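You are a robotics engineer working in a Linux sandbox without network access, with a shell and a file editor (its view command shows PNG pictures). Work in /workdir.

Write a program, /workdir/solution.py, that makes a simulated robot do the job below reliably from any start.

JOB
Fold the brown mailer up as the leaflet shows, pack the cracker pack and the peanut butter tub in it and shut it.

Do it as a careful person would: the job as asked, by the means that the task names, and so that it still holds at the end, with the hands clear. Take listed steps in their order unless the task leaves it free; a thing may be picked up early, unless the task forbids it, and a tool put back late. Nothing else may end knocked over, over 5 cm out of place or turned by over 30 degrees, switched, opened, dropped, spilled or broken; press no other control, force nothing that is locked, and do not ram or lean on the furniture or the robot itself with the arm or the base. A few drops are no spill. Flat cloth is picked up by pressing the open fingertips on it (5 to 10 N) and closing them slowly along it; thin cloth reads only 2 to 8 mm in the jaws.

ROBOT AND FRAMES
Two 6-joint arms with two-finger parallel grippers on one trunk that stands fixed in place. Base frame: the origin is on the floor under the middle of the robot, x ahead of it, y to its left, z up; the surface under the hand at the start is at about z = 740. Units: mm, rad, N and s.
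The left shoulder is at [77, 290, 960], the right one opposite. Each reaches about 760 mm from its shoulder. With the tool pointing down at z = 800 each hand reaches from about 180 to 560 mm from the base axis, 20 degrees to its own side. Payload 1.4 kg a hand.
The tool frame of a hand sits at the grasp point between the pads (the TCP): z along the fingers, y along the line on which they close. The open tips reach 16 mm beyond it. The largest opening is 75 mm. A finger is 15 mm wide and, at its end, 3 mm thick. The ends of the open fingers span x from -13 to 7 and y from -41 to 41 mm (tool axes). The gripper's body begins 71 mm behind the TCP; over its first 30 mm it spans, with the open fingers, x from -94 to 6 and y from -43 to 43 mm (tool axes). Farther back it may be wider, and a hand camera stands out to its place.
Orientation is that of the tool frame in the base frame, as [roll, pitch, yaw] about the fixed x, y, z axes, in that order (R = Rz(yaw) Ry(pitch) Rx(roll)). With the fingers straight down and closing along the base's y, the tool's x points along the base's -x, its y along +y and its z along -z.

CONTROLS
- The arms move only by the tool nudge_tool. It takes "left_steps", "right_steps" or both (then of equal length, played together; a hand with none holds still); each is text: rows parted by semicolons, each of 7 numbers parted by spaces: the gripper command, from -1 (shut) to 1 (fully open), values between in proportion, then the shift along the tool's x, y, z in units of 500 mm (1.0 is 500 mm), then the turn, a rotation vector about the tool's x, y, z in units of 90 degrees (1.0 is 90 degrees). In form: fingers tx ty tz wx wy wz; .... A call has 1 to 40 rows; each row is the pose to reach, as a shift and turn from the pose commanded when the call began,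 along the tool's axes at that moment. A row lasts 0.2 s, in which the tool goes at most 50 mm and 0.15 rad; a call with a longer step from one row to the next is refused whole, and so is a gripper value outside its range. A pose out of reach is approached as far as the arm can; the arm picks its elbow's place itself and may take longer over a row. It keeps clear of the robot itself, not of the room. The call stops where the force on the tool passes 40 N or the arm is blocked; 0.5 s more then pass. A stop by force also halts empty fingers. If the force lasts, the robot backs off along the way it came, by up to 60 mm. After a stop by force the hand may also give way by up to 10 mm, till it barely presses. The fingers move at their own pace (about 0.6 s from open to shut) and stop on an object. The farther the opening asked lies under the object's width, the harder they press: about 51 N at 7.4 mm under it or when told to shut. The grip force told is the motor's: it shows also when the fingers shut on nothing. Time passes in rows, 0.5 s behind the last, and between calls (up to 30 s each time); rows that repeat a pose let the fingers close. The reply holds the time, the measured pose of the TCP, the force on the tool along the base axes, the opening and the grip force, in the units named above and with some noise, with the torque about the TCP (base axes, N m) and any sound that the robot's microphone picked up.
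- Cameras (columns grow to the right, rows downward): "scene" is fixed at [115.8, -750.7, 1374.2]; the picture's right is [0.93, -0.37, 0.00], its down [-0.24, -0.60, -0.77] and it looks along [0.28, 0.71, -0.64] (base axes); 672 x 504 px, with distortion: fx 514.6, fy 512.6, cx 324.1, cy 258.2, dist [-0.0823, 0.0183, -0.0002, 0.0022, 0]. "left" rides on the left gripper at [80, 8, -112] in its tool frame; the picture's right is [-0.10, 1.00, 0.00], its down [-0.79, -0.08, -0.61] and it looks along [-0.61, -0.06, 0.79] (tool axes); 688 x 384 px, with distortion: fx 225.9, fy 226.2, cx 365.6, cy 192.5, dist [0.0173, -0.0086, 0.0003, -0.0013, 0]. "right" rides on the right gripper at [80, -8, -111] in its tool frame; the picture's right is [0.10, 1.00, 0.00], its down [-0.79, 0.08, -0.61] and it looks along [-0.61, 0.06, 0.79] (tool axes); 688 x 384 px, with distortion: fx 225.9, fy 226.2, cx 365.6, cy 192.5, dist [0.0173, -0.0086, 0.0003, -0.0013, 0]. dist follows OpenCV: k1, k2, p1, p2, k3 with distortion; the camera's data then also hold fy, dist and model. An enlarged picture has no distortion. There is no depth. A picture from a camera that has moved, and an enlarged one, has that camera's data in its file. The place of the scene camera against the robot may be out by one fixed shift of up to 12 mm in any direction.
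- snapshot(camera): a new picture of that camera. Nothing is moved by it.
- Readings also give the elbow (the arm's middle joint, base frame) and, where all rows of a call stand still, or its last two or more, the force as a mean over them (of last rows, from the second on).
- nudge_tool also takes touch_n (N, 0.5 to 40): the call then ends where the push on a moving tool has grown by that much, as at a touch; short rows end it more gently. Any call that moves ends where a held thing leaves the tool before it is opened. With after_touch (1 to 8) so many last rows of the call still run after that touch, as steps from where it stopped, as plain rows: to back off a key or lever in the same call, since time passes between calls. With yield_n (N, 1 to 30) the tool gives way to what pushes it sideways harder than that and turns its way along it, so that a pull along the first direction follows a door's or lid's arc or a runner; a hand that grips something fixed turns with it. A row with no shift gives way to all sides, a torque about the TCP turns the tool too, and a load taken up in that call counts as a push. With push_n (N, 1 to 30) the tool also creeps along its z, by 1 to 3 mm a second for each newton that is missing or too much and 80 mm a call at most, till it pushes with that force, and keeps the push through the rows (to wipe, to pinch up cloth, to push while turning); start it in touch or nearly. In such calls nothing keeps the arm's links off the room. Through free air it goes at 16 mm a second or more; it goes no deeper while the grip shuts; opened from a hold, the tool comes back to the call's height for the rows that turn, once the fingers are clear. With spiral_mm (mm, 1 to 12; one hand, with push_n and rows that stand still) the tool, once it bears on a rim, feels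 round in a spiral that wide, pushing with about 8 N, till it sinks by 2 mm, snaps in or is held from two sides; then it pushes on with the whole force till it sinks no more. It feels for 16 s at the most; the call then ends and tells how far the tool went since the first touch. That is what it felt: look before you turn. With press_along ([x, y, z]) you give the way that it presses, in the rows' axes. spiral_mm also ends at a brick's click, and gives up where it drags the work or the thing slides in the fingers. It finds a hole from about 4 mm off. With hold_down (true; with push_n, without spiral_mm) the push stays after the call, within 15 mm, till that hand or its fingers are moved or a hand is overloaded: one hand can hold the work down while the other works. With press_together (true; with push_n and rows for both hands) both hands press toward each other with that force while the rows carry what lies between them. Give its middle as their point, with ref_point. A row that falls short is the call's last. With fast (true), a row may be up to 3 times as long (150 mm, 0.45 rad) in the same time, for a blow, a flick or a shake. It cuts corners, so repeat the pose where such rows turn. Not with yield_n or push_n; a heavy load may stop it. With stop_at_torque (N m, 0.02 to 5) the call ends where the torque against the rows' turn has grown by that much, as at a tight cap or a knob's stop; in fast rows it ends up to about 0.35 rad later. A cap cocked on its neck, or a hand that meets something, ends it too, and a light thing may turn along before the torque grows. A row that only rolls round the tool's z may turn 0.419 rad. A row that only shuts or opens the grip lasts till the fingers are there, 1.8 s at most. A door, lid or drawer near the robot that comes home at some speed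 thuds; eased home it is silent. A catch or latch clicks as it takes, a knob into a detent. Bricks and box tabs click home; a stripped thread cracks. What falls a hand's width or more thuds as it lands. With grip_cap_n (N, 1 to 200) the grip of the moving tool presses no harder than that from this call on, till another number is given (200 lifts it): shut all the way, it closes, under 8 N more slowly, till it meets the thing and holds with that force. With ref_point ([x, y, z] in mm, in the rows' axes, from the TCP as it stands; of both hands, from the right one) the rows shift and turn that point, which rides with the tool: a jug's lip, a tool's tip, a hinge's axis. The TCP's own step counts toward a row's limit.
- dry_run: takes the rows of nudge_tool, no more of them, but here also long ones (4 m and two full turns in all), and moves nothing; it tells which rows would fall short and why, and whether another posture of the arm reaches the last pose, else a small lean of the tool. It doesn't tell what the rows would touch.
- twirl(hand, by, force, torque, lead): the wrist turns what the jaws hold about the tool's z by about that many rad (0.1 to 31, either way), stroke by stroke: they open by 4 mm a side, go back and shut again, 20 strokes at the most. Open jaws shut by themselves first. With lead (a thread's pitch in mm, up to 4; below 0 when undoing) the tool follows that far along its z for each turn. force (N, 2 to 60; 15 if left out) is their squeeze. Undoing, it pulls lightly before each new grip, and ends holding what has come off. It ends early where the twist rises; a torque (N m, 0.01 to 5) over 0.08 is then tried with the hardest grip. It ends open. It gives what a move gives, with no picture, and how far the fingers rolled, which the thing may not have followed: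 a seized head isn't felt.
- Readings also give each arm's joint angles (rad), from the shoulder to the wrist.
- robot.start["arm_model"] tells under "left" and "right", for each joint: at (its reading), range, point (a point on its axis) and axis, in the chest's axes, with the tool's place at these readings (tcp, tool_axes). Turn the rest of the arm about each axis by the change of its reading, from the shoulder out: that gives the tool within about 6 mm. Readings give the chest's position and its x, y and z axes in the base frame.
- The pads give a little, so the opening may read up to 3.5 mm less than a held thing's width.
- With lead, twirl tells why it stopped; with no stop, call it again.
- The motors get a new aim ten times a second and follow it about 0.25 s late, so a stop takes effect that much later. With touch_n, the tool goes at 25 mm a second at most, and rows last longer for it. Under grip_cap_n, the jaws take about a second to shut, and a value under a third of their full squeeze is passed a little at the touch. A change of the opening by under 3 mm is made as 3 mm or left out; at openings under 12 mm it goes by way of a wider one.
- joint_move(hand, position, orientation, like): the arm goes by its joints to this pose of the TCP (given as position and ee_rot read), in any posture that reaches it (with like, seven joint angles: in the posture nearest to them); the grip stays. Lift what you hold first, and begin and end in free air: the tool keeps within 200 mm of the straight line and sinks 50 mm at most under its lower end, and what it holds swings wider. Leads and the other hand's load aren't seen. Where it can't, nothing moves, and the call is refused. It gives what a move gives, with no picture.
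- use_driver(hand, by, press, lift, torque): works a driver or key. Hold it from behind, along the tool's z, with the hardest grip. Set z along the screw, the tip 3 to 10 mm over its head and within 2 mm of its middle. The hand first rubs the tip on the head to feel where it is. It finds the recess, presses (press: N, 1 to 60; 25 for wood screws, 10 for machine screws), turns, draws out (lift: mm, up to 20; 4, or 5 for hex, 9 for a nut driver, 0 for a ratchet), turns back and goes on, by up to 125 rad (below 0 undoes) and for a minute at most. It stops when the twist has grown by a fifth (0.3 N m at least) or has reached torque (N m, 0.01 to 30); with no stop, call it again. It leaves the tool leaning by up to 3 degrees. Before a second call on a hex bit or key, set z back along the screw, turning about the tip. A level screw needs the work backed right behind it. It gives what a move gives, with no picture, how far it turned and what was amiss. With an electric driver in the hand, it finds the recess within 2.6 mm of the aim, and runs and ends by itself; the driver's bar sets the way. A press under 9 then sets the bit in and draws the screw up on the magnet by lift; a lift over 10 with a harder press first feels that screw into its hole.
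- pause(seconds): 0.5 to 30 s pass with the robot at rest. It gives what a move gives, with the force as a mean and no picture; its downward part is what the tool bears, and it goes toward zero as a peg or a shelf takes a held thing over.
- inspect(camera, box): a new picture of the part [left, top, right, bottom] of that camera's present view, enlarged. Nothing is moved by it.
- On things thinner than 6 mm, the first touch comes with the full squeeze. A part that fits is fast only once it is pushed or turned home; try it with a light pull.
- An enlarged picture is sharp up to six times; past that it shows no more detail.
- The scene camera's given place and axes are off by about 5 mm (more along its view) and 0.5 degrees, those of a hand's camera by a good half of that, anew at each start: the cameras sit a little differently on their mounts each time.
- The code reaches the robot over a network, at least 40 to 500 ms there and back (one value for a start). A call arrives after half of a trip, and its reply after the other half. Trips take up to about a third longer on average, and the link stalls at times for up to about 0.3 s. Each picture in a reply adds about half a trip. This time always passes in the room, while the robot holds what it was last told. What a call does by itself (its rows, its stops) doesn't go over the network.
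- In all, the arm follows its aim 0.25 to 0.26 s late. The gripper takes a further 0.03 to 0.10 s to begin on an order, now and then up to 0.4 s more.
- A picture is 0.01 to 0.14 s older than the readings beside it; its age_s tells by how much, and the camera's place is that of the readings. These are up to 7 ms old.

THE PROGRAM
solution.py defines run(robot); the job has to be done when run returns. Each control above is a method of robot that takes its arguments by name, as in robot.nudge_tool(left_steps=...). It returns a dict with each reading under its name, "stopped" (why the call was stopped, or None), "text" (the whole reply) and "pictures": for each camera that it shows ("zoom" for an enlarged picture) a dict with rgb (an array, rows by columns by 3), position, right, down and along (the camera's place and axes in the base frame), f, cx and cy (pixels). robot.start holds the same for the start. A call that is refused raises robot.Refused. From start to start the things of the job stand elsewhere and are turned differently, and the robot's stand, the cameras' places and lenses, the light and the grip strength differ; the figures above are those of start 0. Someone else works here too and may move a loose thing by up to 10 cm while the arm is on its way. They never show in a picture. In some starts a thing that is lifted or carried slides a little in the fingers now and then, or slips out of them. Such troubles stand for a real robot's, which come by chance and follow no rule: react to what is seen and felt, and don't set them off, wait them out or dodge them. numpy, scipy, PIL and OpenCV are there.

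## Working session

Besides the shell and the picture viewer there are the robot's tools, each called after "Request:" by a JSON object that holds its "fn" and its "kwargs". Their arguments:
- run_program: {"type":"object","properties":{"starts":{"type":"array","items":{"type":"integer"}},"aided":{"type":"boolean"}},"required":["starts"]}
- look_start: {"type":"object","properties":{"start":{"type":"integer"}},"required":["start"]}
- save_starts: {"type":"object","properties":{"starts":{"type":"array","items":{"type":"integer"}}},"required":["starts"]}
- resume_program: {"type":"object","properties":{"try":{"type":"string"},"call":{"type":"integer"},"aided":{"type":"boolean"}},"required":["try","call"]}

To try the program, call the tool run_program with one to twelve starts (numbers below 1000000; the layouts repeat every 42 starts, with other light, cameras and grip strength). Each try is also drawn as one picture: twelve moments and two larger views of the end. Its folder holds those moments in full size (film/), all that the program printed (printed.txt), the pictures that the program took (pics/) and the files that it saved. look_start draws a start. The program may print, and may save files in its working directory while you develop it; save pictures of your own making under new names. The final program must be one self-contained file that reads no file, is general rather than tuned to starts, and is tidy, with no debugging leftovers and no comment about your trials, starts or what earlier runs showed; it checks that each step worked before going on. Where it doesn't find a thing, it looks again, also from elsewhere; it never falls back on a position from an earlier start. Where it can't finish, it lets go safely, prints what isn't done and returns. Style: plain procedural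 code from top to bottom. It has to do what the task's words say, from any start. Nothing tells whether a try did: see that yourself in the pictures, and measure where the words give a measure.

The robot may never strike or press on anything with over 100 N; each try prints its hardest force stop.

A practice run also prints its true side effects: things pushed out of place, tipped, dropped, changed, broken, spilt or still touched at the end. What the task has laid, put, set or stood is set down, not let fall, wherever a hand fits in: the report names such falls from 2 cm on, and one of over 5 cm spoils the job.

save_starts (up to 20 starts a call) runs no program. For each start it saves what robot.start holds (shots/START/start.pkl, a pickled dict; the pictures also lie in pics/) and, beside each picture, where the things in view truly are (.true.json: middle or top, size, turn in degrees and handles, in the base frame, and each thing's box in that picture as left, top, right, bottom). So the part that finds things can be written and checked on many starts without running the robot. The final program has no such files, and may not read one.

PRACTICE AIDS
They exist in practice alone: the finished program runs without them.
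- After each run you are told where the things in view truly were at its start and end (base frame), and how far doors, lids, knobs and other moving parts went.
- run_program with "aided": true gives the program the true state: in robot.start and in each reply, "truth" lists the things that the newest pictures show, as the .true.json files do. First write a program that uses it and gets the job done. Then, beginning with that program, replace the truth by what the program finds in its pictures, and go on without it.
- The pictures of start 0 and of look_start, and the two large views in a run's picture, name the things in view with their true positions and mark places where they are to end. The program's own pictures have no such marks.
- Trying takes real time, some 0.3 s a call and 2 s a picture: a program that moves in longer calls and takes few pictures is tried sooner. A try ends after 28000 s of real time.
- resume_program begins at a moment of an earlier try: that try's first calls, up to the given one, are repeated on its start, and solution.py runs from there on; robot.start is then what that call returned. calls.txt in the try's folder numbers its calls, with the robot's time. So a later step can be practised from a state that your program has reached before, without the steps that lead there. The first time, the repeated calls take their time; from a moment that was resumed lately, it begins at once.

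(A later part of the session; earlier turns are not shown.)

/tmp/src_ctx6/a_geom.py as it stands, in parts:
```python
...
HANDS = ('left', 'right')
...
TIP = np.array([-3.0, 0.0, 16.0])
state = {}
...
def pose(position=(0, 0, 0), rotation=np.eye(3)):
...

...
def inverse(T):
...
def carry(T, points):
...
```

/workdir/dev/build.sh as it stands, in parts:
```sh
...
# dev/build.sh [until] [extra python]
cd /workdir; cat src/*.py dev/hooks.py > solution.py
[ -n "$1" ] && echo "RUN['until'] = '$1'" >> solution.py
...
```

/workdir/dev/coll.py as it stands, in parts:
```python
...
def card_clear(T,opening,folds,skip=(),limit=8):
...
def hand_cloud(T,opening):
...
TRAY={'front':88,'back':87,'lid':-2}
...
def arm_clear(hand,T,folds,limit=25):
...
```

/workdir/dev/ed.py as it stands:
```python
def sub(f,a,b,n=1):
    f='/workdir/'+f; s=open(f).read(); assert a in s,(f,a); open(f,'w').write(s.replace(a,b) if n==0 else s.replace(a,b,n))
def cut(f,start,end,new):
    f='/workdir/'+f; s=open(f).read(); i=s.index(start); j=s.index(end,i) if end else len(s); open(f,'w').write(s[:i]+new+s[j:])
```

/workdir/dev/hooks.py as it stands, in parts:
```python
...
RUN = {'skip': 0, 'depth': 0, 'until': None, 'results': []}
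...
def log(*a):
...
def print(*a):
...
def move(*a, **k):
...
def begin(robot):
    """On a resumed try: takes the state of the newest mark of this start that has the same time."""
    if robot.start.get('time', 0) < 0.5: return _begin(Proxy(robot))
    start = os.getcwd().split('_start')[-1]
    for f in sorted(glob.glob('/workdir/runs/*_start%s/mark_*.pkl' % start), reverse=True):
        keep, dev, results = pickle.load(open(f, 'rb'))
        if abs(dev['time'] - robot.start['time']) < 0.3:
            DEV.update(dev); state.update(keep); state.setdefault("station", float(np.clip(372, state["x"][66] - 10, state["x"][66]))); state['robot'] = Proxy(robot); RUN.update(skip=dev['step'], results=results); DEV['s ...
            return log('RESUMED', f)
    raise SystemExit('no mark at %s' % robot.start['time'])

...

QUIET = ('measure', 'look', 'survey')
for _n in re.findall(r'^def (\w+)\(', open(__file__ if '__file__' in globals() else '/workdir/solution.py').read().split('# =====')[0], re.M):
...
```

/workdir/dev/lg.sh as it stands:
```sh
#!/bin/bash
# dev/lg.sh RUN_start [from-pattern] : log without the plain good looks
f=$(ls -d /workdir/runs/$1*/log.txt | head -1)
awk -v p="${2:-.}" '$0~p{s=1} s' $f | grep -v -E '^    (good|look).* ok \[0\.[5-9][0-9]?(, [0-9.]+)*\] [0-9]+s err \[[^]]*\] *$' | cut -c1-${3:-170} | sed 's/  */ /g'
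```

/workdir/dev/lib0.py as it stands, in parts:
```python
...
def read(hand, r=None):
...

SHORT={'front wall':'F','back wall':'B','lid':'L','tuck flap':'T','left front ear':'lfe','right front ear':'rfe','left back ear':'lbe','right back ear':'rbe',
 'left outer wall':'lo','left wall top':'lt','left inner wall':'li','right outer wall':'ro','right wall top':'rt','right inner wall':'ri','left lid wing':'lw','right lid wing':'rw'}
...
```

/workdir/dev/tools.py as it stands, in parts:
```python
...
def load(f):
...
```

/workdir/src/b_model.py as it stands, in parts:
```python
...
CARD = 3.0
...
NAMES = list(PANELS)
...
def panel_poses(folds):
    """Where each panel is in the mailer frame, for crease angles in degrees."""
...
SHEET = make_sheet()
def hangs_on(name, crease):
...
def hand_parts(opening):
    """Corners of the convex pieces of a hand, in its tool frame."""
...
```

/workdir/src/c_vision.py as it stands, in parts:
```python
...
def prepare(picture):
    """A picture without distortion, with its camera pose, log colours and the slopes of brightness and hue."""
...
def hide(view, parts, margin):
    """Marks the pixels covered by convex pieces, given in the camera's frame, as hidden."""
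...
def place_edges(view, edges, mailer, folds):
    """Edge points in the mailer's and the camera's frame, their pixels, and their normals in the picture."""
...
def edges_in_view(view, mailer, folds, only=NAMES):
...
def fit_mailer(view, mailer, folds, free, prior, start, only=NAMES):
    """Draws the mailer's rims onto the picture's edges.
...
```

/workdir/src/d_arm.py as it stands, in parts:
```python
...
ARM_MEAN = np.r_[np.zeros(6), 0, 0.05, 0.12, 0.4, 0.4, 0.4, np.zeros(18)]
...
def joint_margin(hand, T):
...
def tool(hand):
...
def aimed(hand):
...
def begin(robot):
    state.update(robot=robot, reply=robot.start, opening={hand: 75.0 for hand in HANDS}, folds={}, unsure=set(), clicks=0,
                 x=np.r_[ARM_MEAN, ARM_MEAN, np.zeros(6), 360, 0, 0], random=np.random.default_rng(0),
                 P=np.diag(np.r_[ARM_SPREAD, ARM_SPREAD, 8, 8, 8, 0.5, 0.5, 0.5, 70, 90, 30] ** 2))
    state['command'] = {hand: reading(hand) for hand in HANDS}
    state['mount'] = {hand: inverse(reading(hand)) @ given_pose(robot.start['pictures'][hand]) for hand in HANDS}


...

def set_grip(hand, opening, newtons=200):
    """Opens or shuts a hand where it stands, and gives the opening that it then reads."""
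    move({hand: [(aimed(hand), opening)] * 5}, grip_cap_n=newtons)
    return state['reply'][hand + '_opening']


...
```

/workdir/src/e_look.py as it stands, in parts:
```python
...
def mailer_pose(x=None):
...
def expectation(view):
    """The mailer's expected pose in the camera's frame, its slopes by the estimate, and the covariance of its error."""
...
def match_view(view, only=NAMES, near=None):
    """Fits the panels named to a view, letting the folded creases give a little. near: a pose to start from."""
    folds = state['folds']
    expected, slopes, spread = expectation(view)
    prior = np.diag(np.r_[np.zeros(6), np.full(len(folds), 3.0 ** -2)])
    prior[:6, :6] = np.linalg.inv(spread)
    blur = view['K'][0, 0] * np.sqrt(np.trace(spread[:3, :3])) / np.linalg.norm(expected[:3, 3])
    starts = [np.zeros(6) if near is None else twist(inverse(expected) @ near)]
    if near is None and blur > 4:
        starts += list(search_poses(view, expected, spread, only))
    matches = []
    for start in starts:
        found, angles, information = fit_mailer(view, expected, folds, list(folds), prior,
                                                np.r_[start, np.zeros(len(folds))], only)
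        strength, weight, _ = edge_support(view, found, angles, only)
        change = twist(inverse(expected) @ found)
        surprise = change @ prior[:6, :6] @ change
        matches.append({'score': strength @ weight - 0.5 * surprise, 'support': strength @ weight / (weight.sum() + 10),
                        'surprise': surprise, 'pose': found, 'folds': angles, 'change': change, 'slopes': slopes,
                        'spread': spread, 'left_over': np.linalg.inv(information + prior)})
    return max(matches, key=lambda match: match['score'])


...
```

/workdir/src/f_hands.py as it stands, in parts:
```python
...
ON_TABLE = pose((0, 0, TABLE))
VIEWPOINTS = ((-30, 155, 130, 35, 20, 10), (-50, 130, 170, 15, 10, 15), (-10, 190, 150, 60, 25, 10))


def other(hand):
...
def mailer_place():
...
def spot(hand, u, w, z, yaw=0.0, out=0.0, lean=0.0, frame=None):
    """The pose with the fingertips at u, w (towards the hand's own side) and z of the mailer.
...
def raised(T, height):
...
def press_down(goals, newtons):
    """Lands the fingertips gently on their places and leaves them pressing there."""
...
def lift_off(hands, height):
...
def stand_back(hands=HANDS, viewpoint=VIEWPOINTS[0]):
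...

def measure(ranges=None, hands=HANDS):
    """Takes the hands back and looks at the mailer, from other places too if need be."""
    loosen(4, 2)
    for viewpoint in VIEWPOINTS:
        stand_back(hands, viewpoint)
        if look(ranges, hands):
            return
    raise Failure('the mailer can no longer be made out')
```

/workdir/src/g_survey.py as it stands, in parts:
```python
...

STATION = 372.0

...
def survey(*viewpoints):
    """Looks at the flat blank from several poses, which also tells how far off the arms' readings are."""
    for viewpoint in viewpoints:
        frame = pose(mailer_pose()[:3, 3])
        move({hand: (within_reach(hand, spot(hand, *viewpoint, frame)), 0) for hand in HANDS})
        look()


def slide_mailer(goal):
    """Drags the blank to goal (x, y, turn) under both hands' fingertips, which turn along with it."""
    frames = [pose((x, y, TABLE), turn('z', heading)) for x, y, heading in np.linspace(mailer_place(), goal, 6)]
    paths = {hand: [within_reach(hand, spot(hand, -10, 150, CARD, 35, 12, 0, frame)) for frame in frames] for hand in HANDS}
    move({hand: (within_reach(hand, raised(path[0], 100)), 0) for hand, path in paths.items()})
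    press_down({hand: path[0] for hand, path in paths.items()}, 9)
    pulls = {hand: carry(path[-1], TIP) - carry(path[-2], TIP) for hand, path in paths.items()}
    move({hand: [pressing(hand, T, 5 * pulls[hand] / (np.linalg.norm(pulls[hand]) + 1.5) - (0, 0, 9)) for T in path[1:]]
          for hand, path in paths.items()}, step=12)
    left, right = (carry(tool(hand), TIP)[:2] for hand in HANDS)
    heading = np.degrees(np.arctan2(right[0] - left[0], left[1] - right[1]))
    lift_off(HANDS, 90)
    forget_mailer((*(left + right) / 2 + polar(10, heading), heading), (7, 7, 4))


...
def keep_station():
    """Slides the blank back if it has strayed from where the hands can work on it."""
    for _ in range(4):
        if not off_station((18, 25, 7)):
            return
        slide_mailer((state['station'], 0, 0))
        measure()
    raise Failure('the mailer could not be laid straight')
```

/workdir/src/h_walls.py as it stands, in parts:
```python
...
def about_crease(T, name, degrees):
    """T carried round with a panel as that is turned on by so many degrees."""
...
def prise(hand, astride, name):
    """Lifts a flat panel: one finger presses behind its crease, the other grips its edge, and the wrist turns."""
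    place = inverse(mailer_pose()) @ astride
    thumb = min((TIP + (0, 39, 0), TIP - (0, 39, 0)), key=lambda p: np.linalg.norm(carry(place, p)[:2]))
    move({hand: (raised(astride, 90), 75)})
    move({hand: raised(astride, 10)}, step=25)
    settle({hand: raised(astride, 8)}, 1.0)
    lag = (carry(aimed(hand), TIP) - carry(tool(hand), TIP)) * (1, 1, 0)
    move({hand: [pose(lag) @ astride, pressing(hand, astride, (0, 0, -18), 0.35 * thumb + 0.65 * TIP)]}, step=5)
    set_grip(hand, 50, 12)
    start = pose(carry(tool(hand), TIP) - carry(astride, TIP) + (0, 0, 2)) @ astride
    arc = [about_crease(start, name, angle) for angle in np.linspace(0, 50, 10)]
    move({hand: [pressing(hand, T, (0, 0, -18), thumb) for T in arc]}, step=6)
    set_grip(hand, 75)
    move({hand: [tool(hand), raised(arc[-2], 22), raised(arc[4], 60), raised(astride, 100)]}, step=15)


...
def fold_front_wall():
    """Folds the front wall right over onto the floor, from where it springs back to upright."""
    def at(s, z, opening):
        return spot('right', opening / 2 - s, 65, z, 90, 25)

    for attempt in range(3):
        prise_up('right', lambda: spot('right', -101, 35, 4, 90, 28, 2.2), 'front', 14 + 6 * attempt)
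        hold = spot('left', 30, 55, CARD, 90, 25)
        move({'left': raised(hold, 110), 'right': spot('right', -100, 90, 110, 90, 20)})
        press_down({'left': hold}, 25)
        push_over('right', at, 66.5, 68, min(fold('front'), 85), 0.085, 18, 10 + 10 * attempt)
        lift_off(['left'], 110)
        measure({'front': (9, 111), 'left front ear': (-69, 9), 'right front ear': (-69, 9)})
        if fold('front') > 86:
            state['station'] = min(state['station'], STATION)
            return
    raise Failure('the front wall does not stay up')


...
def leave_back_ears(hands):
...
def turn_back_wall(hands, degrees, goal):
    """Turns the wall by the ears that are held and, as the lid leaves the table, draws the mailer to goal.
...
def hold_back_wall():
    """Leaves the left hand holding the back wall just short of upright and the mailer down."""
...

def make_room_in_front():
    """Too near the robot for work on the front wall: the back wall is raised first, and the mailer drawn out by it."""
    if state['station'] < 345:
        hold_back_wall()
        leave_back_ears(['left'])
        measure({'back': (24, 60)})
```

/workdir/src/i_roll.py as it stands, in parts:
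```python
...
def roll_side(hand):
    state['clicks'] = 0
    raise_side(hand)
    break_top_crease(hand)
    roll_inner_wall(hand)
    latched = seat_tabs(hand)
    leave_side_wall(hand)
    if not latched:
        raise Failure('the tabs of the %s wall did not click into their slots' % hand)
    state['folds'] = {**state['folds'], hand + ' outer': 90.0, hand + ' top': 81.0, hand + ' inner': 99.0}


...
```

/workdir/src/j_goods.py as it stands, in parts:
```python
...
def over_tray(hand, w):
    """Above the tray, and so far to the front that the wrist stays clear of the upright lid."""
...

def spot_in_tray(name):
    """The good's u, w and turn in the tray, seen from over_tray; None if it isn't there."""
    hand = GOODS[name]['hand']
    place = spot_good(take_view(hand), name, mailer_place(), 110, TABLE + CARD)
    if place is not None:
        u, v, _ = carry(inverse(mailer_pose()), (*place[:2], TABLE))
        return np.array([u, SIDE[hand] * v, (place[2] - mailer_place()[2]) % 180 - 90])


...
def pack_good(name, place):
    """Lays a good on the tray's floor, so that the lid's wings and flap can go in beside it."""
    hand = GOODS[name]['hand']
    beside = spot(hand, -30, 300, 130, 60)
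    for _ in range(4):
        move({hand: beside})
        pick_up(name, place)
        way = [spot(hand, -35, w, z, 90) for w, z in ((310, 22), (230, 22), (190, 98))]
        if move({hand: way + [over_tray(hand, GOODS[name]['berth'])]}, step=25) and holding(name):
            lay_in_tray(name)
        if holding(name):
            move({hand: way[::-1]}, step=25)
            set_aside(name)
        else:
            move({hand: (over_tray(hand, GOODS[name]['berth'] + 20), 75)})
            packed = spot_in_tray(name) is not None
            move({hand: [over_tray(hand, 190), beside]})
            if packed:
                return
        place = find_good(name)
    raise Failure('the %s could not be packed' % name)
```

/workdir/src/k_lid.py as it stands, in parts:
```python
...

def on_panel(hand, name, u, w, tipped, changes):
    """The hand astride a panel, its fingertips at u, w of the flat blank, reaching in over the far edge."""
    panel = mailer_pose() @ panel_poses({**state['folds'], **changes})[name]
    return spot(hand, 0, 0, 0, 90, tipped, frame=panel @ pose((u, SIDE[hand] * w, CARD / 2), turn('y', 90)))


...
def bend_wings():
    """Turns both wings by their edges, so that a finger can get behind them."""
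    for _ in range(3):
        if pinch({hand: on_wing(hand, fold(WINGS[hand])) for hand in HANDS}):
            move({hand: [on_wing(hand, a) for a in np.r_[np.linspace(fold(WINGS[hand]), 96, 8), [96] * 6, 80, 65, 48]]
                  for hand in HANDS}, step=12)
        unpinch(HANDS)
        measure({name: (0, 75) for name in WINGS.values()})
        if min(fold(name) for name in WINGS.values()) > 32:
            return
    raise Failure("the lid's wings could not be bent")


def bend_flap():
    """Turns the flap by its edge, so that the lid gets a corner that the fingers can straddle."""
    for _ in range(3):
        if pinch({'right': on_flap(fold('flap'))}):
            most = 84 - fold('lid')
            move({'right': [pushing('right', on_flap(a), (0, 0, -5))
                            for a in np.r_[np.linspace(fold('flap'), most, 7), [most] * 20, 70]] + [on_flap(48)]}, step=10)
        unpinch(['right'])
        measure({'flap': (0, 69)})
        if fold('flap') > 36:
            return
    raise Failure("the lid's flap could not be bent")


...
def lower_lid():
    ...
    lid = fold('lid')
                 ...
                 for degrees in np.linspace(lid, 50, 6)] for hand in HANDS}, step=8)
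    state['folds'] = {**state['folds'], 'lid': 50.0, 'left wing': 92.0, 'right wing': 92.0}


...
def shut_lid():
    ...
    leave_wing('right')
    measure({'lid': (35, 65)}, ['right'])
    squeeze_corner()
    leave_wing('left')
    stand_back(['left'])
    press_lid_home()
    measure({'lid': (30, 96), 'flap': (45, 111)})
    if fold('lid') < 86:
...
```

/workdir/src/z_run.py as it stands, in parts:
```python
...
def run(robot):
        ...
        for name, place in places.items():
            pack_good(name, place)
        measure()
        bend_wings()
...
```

View /tmp/a.png

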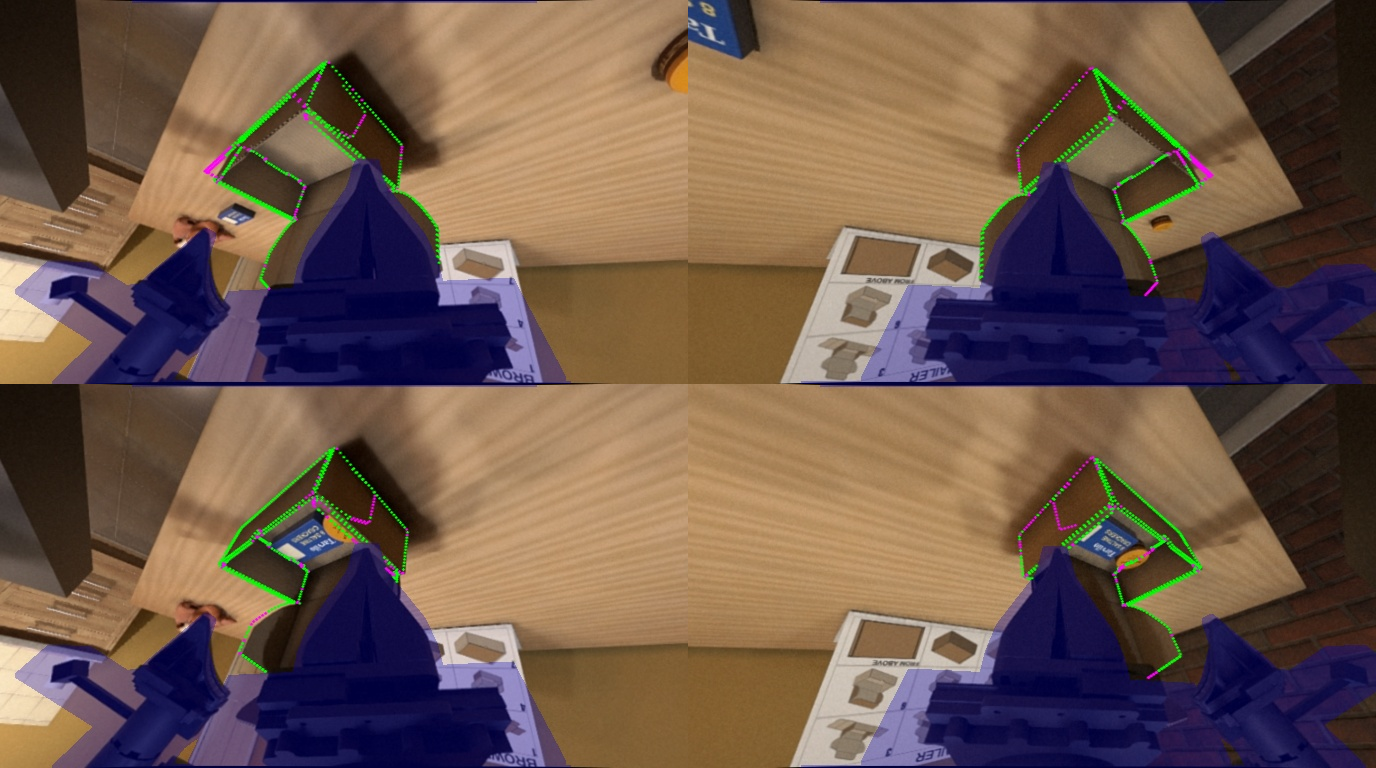

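```bash
cd /workdir; cat > /tmp/t1.py <<'E'
exec(open('/workdir/dev/coll.py').read())
Q={}
for k,n in enumerate(NAMES):
    I,J=np.nonzero(SHEET[::6,::6]==k+1); Q[n]=np.c_[J*3-160,I*3-275,np.full(len(I),1.5)]
def cog(f):
    P=panel_poses(f); return np.vstack([carry(P[n],Q[n]) for n in NAMES]).mean(0)
E={'left back ear':92,'right back ear':92}
for B in (0,35,45,52):
  for nm,F in (('flat',{}),('up',{'front':93,'left front ear':-42,'right front ear':-42}),('ears',{'front':82,'left front ear':92,'right front ear':92})):
    c=cog({**E,**F,'back':B,'lid':-3}); print(B,nm,np.round(c),'barrier %.0f deg'%np.degrees(np.arctan2(66.5-c[0],c[2])))
import pickle
keep=pickle.load(open('runs/071_start18/view_334.pkl','rb')); state.update(keep[0]); pic0=keep[4]; state['x'][:66]=np.r_[ARM_MEAN,ARM_MEAN,np.zeros(6)]; state['x'][66:]=(380,0,0)
base=prepare(pic0); h='left'; mount=state['mount'][h]
def vis(T,op,folds):
    v=dict(base,hidden=np.zeros_like(base['hidden'])); hide(v,[carry(inverse(mount),p) for p in hand_parts(op)],7)
    M=inverse(T@mount)@mailer_pose(); e=edges_in_view(v,M,folds); sc=place_edges(v,e,M,folds)[4]
    f=lambda *n: sc[np.isin(e[0],[NAMES.index(a) for a in n])].sum()
    return np.array([f('flap'),f('lid'),f('left wing'),f('right wing'),f(*[n for n in NAMES if not hangs_on(n,'lid')])])
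S=[{**TRAY,'lid':0},{**TRAY,'lid':0,'flap':45,'left wing':50,'right wing':50},{**TRAY,'lid':50,'flap':45,'left wing':92,'right wing':92}]
rs=np.random.default_rng(1); res=[]
for _ in range(900):
    v=np.round(rs.uniform((-130,150,120,20,0,-10),(20,290,300,130,60,50)),-1); T=spot(h,*v)
    if joint_margin(h,T)<.3 or hand_cloud(T,0)[:,0].min()<215 or hand_cloud(T,0)[:,1].min()<70: continue
    a=np.array([vis(T,0,f) for f in S]); res.append((np.log(a+2).dot((2,.5,1,.7,1.5)).sum(),v,a))
for s,v,a in sorted(res,key=lambda r:-r[0])[:10]:
    T=spot(h,*v); print(round(s,1),v,np.round(a).astype(int).tolist(),'jm %.2f'%joint_margin(h,T),[card_clear(T,0,f,(),30) for f in S],[arm_clear(h,T,f,30) for f in S[:2]])
print([np.round(vis(spot(h,*VIEWPOINTS[0]),0,f)) for f in S])
E
python3 /tmp/t1.py
```

```text
0 flat [67.  0.  1.] barrier -3 deg
0 up [70.  0.  6.] barrier -33 deg
0 ears [72.  0.  6.] barrier -41 deg
35 flat [57.  0. 31.] barrier 17 deg
35 up [61.  0. 35.] barrier 9 deg
35 ears [63.  0. 36.] barrier 6 deg
45 flat [52.  0. 38.] barrier 22 deg
45 up [55.  0. 42.] barrier 15 deg
45 ears [57.  0. 42.] barrier 13 deg
52 flat [47.  0. 42.] barrier 25 deg
52 up [51.  0. 46.] barrier 19 deg
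52 ears [52.  0. 47.] barrier 17 deg
72.5 [-100.  170.  200.  100.   50.    0.] [[51, 0, 62, 15, 335], [57, 22, 87, 21, 333], [44, 76, 62, 11, 273]] jm 0.43 [{}, {}, {}] [{}, {}]
72.4 [-100.  160.  200.  100.   20.    0.] [[88, 0, 79, 16, 358], [64, 6, 77, 31, 354], [49, 71, 47, 0, 272]] jm 0.47 [{}, {}, {}] [{}, {}]
71.4 [ 20. 230. 140.  20.  50.  10.] [[38, 0, 39, 14, 358], [50, 21, 63, 22, 358], [55, 29, 57, 20, 284]] jm 0.65 [{}, {}, {}] [{}, {}]
70.8 [-20. 280. 190.  20.  10.  10.] [[42, 0, 43, 18, 336], [65, 3, 51, 35, 333], [92, 71, 42, 0, 268]] jm 0.52 [{}, {}, {}] [{}, {}]
70.5 [-30. 160. 210. 120.  10.  -0.] [[78, 0, 58, 18, 262], [87, 41, 74, 22, 244], [31, 77, 42, 0, 173]] jm 0.34 [{}, {}, {}] [{}, {}]
70.5 [ 10. 170. 290.  20.  10.  20.] [[67, 0, 40, 22, 280], [64, 7, 36, 35, 270], [119, 76, 42, 0, 115]] jm 0.35 [{}, {}, {}] [{}, {}]
70.1 [ 20. 240. 230.  30.   0.  10.] [[33, 0, 40, 21, 310], [70, 7, 49, 36, 305], [89, 77, 40, 0, 190]] jm 0.32 [{}, {}, {}] [{}, {}]
69.8 [ 10. 210. 270.  30.  20.  20.] [[54, 0, 40, 18, 300], [52, 4, 49, 29, 296], [95, 65, 42, 0, 172]] jm 0.49 [{}, {}, {}] [{}, {}]
69.6 [ 10. 220. 250.  60.  40.  30.] [[32, 0, 47, 13, 313], [40, 21, 61, 25, 310], [57, 57, 51, 5, 229]] jm 0.91 [{}, {}, {}] [{}, {}]
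69.6 [-50. 180. 190. 110.  40.  -0.] [[47, 0, 67, 14, 315], [44, 28, 87, 20, 311], [24, 65, 54, 2, 254]] jm 0.30 [{}, {}, {}] [{}, {}]
[array([  0.,   0.,  34.,  17., 331.]), array([  0.,   0.,   2.,  23., 331.]), array([ 87.,  20.,  35.,  12., 297.])]
```

```bash
cd /workdir; python3 - <<'E'
exec(open('/workdir/dev/ed.py').read())
f='src/h_walls.py'
sub(f,"""    arc = [about_crease(start, name, angle) for angle in np.linspace(0, 50, 10)]
""","""    arc = [about_crease(start, name, angle) for angle in np.linspace(0, 50, 16)]
    arc = arc[:8] + [T for T in arc[8:] if joint_margin(hand, T) > 0.08]
""")
sub(f,"raised(arc[4], 60)","raised(arc[6], 60)")
sub(f,"spot('right', -101, 35, 4, 90, 28, 2.2), 'front', 14 + 6 * attempt","spot('right', -101, 50, 2, 90, 8, 2.2), 'front', 14 + 6 * attempt")
cut(f,'def make_room_in_front',None,'''def make_room_in_front():
    """Too near the robot for work on the front wall: the back wall is raised first, and the mailer drawn out by it.

    The floor is held down while the wall is eased back, or the lid would swing the mailer over.
    """
    if state['station'] < STATION - 12:
        hold_back_wall()
        pause(6)
        hold = spot('right', -40, 45, CARD, 90, 20)
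        move({'right': raised(hold, 110)})
        press_down({'right': hold}, 10)
        turn_back_wall(['left'], 54, mailer_place())
        leave_back_ears(['left'])
        lift_off(['right'], 110)
        measure({'back': (24, 60)})
''')
f='src/g_survey.py'
sub(f,"STATION = 372.0","STATION = 380.0")
sub(f,"""    left, right = (carry""","""    for _ in range(2):
        misses = {hand: (carry(path[-1], TIP) - carry(tool(hand), TIP)) * (1, 1, 0) for hand, path in paths.items()}
        move({hand: pose(np.clip(miss, -15, 15)) @ aimed(hand) for hand, miss in misses.items()}, step=6)
    left, right = (carry""")
f='src/f_hands.py'
sub(f,"(-10, 190, 150, 60, 25, 10))\n","(-10, 190, 150, 60, 25, 10))\nLID_VIEWPOINTS = ((-100, 165, 200, 100, 35, 0), (-20, 280, 190, 20, 10, 10), (10, 180, 290, 20, 10, 20))\n")
sub(f,"def measure(ranges=None, hands=HANDS):","def measure(ranges=None, hands=HANDS, viewpoints=VIEWPOINTS):")
sub(f,"for viewpoint in VIEWPOINTS:","for viewpoint in viewpoints:")
f='src/d_arm.py'
sub(f,"def set_grip(","def pause(seconds):\n    state['reply'] = state['robot'].pause(seconds=seconds)\n\n\ndef set_grip(")
sub(f,"folds={}, unsure=set(), clicks=0,","folds={}, latched=set(), unsure=set(), clicks=0,")
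f='src/e_look.py'
sub(f,"""    folds = state['folds']
    expected, slopes, spread = expectation(view)
    prior = np.diag(np.r_[np.zeros(6), np.full(len(folds), 3.0 ** -2)])""","""    folds = state['folds']
    free = [name for name in folds if name not in state['latched']]
    expected, slopes, spread = expectation(view)
    prior = np.diag(np.r_[np.zeros(6), np.full(len(free), 3.0 ** -2)])""")
sub(f,"""fit_mailer(view, expected, folds, list(folds), prior,
                                                np.r_[start, np.zeros(len(folds))], only)""","""fit_mailer(view, expected, folds, free, prior, np.r_[start, np.zeros(len(free))], only)""")
f='src/i_roll.py'
sub(f,"""    state['folds'] = {**state['folds'], hand + ' outer': 90.0, hand + ' top': 81.0, hand + ' inner': 99.0}
""","""    fast = {hand + ' outer': 90.0, hand + ' top': 80.5, hand + ' inner': 99.5, hand + ' front ear': 90.0, hand + ' back ear': 90.0}
    if state['latched']:
        fast.update(front=89.0, back=89.0)
    state['folds'] = {**state['folds'], **fast}
    state['latched'].update(fast)
""")
f='src/j_goods.py'
sub(f,"""    beside = spot(hand, -30, 300, 130, 60)
    for _ in range(4):
        move({hand: beside})
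""","""    for _ in range(4):
        move({side: beside_tray(side) for side in HANDS})
""")
sub(f,"[over_tray(hand, 190), beside]","[over_tray(hand, 190), beside_tray(hand)]")
sub(f,"def spot_in_tray","def beside_tray(hand):\n    return spot(hand, -30, 300, 130, 60)\n\n\ndef spot_in_tray")
f='src/k_lid.py'
sub(f,"def on_panel(","def measure_lid(ranges, hands=HANDS):\n    measure(ranges, hands, LID_VIEWPOINTS)\n\n\ndef on_panel(")
sub(f,"measure({name: (0, 75)","measure_lid({name: (0, 75)"); sub(f,"measure({'flap': (0, 69)})","measure_lid({'flap': (0, 69)})")
sub(f,"measure({'lid': (35, 65)}, ['right'])","measure_lid({'lid': (35, 65)}, ['right'])")
sub(f,"stand_back(['left'])","stand_back(['left'], LID_VIEWPOINTS[0])")
sub(f,"measure({'lid': (30, 96), 'flap': (45, 111)})","measure_lid({'lid': (30, 96), 'flap': (45, 111), 'left wing': (45, 105), 'right wing': (45, 105)})")
sub('src/z_run.py',"""            pack_good(name, place)
        measure()""","""            pack_good(name, place)
        measure_lid({'lid': (-9, 9)})""")
sub('dev/hooks.py','state.setdefault("station", float(np.clip(372, state["x"][66] - 10, state["x"][66])));','state.setdefault("latched", set());')
sub('dev/hooks.py',"QUIET = ('measure', 'look', 'survey')","QUIET = ('measure', 'measure_lid', 'look', 'survey', 'shut_on_card')")
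E
dev/build.sh; grep -n "== roll_side right\|== change_holder" runs/071_start18/log.txt | cut -c1-60
```

```text
64:== roll_side right t=499 c216 box [376   5  -2]  F=88 B=8
69:== change_holder  t=520 c229 box [376   5  -2]  F=88 B=88
```

Request:
{"fn": "resume_program", "kwargs": {"try": "071_start18", "call": 179, "aided": true}}

```text
start 18: the program ran to its end; ended at 763 s after 171 calls; force stops 1, the hardest at 42 N; side effects: none; picture: runs/073_start18/film.png
truly, at the start (base frame, mm): brown mailer middle [443.0, 67.0, 741.0], turned -51.0 degrees; cracker pack middle [488.0, -254.0, 749.0], turned 137.0 degrees; brown mailer inside top [446.0, 69.0, 743.0], turned -51.0 degrees; peanut butter tub middle [482.0, 360.0, 752.0], turned -60.0 degrees; brown mailer front wall middle [364.0, 3.0, 741.0], turned to 0.0 degrees (shut 90.0, open 0.0); brown mailer left front ear middle [280.0, 109.0, 741.0], turned to -0.0 degrees (shut 90.0, open 0.0); brown mailer left wall top middle [329.0, 207.0, 741.0], turned to 0.0 degrees (shut 90.0, open 0.0); brown mailer right front ear middle [450.0, -101.0, 741.0], turned to -0.0 degrees (shut 90.0, open 0.0); brown mailer left outer wall middle [353.0, 178.0, 741.0], turned to 0.0 degrees (shut 90.0, open 0.0); brown mailer left inner wall middle [306.0, 237.0, 741.0], turned to 0.0 degrees (shut 90.0, open 0.0); brown mailer left back ear middle [435.0, 234.0, 741.0], turned to 0.0 degrees (shut 90.0, open 0.0); brown mailer right outer wall middle [532.0, -45.0, 741.0], turned to 0.0 degrees (shut 90.0, open 0.0); brown mailer right wall top middle [556.0, -74.0, 741.0], turned to 0.0 degrees (shut 90.0, open 0.0); brown mailer back wall middle [521.0, 130.0, 741.0], turned to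 -0.0 degrees (shut 90.0, open 0.0); brown mailer right inner wall middle [580.0, -103.0, 741.0], turned to 0.0 degrees (shut 90.0, open 0.0); brown mailer left lid wing middle [522.0, 289.0, 741.0], turned to 0.0 degrees (shut 90.0, open 0.0)
truly, at the end (base frame, mm): brown mailer middle [377.0, 93.0, 741.0], turned -89.0 degrees; cracker pack middle [373.0, 68.0, 752.0], turned -88.0 degrees; brown mailer inside top [381.0, 93.0, 743.0], turned -89.0 degrees; peanut butter tub middle [377.0, 155.0, 755.0], turned -60.0 degrees; brown mailer left lid wing middle [410.0, 209.0, 872.0], turned to 47.2 degrees (shut 90.0, open 0.0); brown mailer left wall top middle [375.0, 199.0, 810.0], turned to 92.9 degrees (shut 90.0, open 0.0); brown mailer left outer wall middle [375.0, 202.0, 776.0], turned to 89.6 degrees (shut 90.0, open 0.0); brown mailer left inner wall middle [375.0, 195.0, 776.0], turned to 86.5 degrees (shut 90.0, open 0.0); brown mailer tuck flap middle [389.0, 94.0, 947.0], turned to 61.2 degrees (shut 90.0, open 0.0); brown mailer lid middle [431.0, 94.0, 874.0], turned to 10.7 degrees (shut 90.0, open 0.0); brown mailer front wall middle [310.0, 92.0, 776.0], turned to 89.5 degrees (shut 90.0, open 0.0); brown mailer back wall middle [444.0, 95.0, 776.0], turned to 90.4 degrees (shut 90.0, open 0.0); brown mailer right lid wing middle [417.0, -24.0, 872.0], turned to 37.4 degrees (shut 90.0, open 0.0); brown mailer right wall top middle [379.0, -12.0, 810.0], turned to 93.3 degrees (shut 90.0, open 0.0); brown mailer right outer wall middle [379.0, -15.0, 776.0], turned to 89.6 degrees (shut 90.0, open 0.0); brown mailer right inner wall middle [379.0, -8.0, 776.0], turned to 86.1 degrees (shut 90.0, open 0.0)
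truly, parts that move: brown mailer front wall turns from 90 (shut) to 0 (open) degrees: 0 at the start, 0 to 148.6 on the way, 89.5 at the end; brown mailer left front ear turns from 90 (shut) to 0 (open) degrees: -0 at the start, -41.5 to 162.9 on the way, 89.6 at the end; brown mailer left wall top turns from 90 (shut) to 0 (open) degrees: 0 at the start, 0 to 98.5 on the way, 92.9 at the end; brown mailer right front ear turns from 90 (shut) to 0 (open) degrees: -0 at the start, -41.5 to 167.4 on the way, 89.6 at the end; brown mailer left outer wall turns from 90 (shut) to 0 (open) degrees: 0 at the start, 0 to 90.4 on the way, 89.6 at the end; brown mailer left inner wall turns from 90 (shut) to 0 (open) degrees: 0 at the start, -0.1 to 110.3 on the way, 86.5 at the end; brown mailer left back ear turns from 90 (shut) to 0 (open) degrees: 0 at the start, 0 to 171.8 on the way, 89.6 at the end; brown mailer right outer wall turns from 90 (shut) to 0 (open) degrees: 0 at the start, 0 to 90.8 on the way, 89.6 at the end
The mailer is folded, packed and shut.
```

```bash
cd /workdir; wc -l src/*.py; ls runs | tail -20
```

```text
   59 src/a_geom.py
  141 src/b_model.py
  164 src/c_vision.py
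  221 src/d_arm.py
  180 src/e_look.py
   98 src/f_hands.py
   69 src/g_survey.py
  232 src/h_walls.py
  105 src/i_roll.py
  190 src/j_goods.py
  141 src/k_lid.py
   42 src/z_run.py
 1642 total
060_start16
061_start16
062_start16
063_start16
064_start16
065_start16
066_start16
067_start16
068_start16
069_start0
069_start18
069_start6
069_start8
070_start6
071_start0
071_start18
071_start6
071_start8
072_start6
073_start18
```

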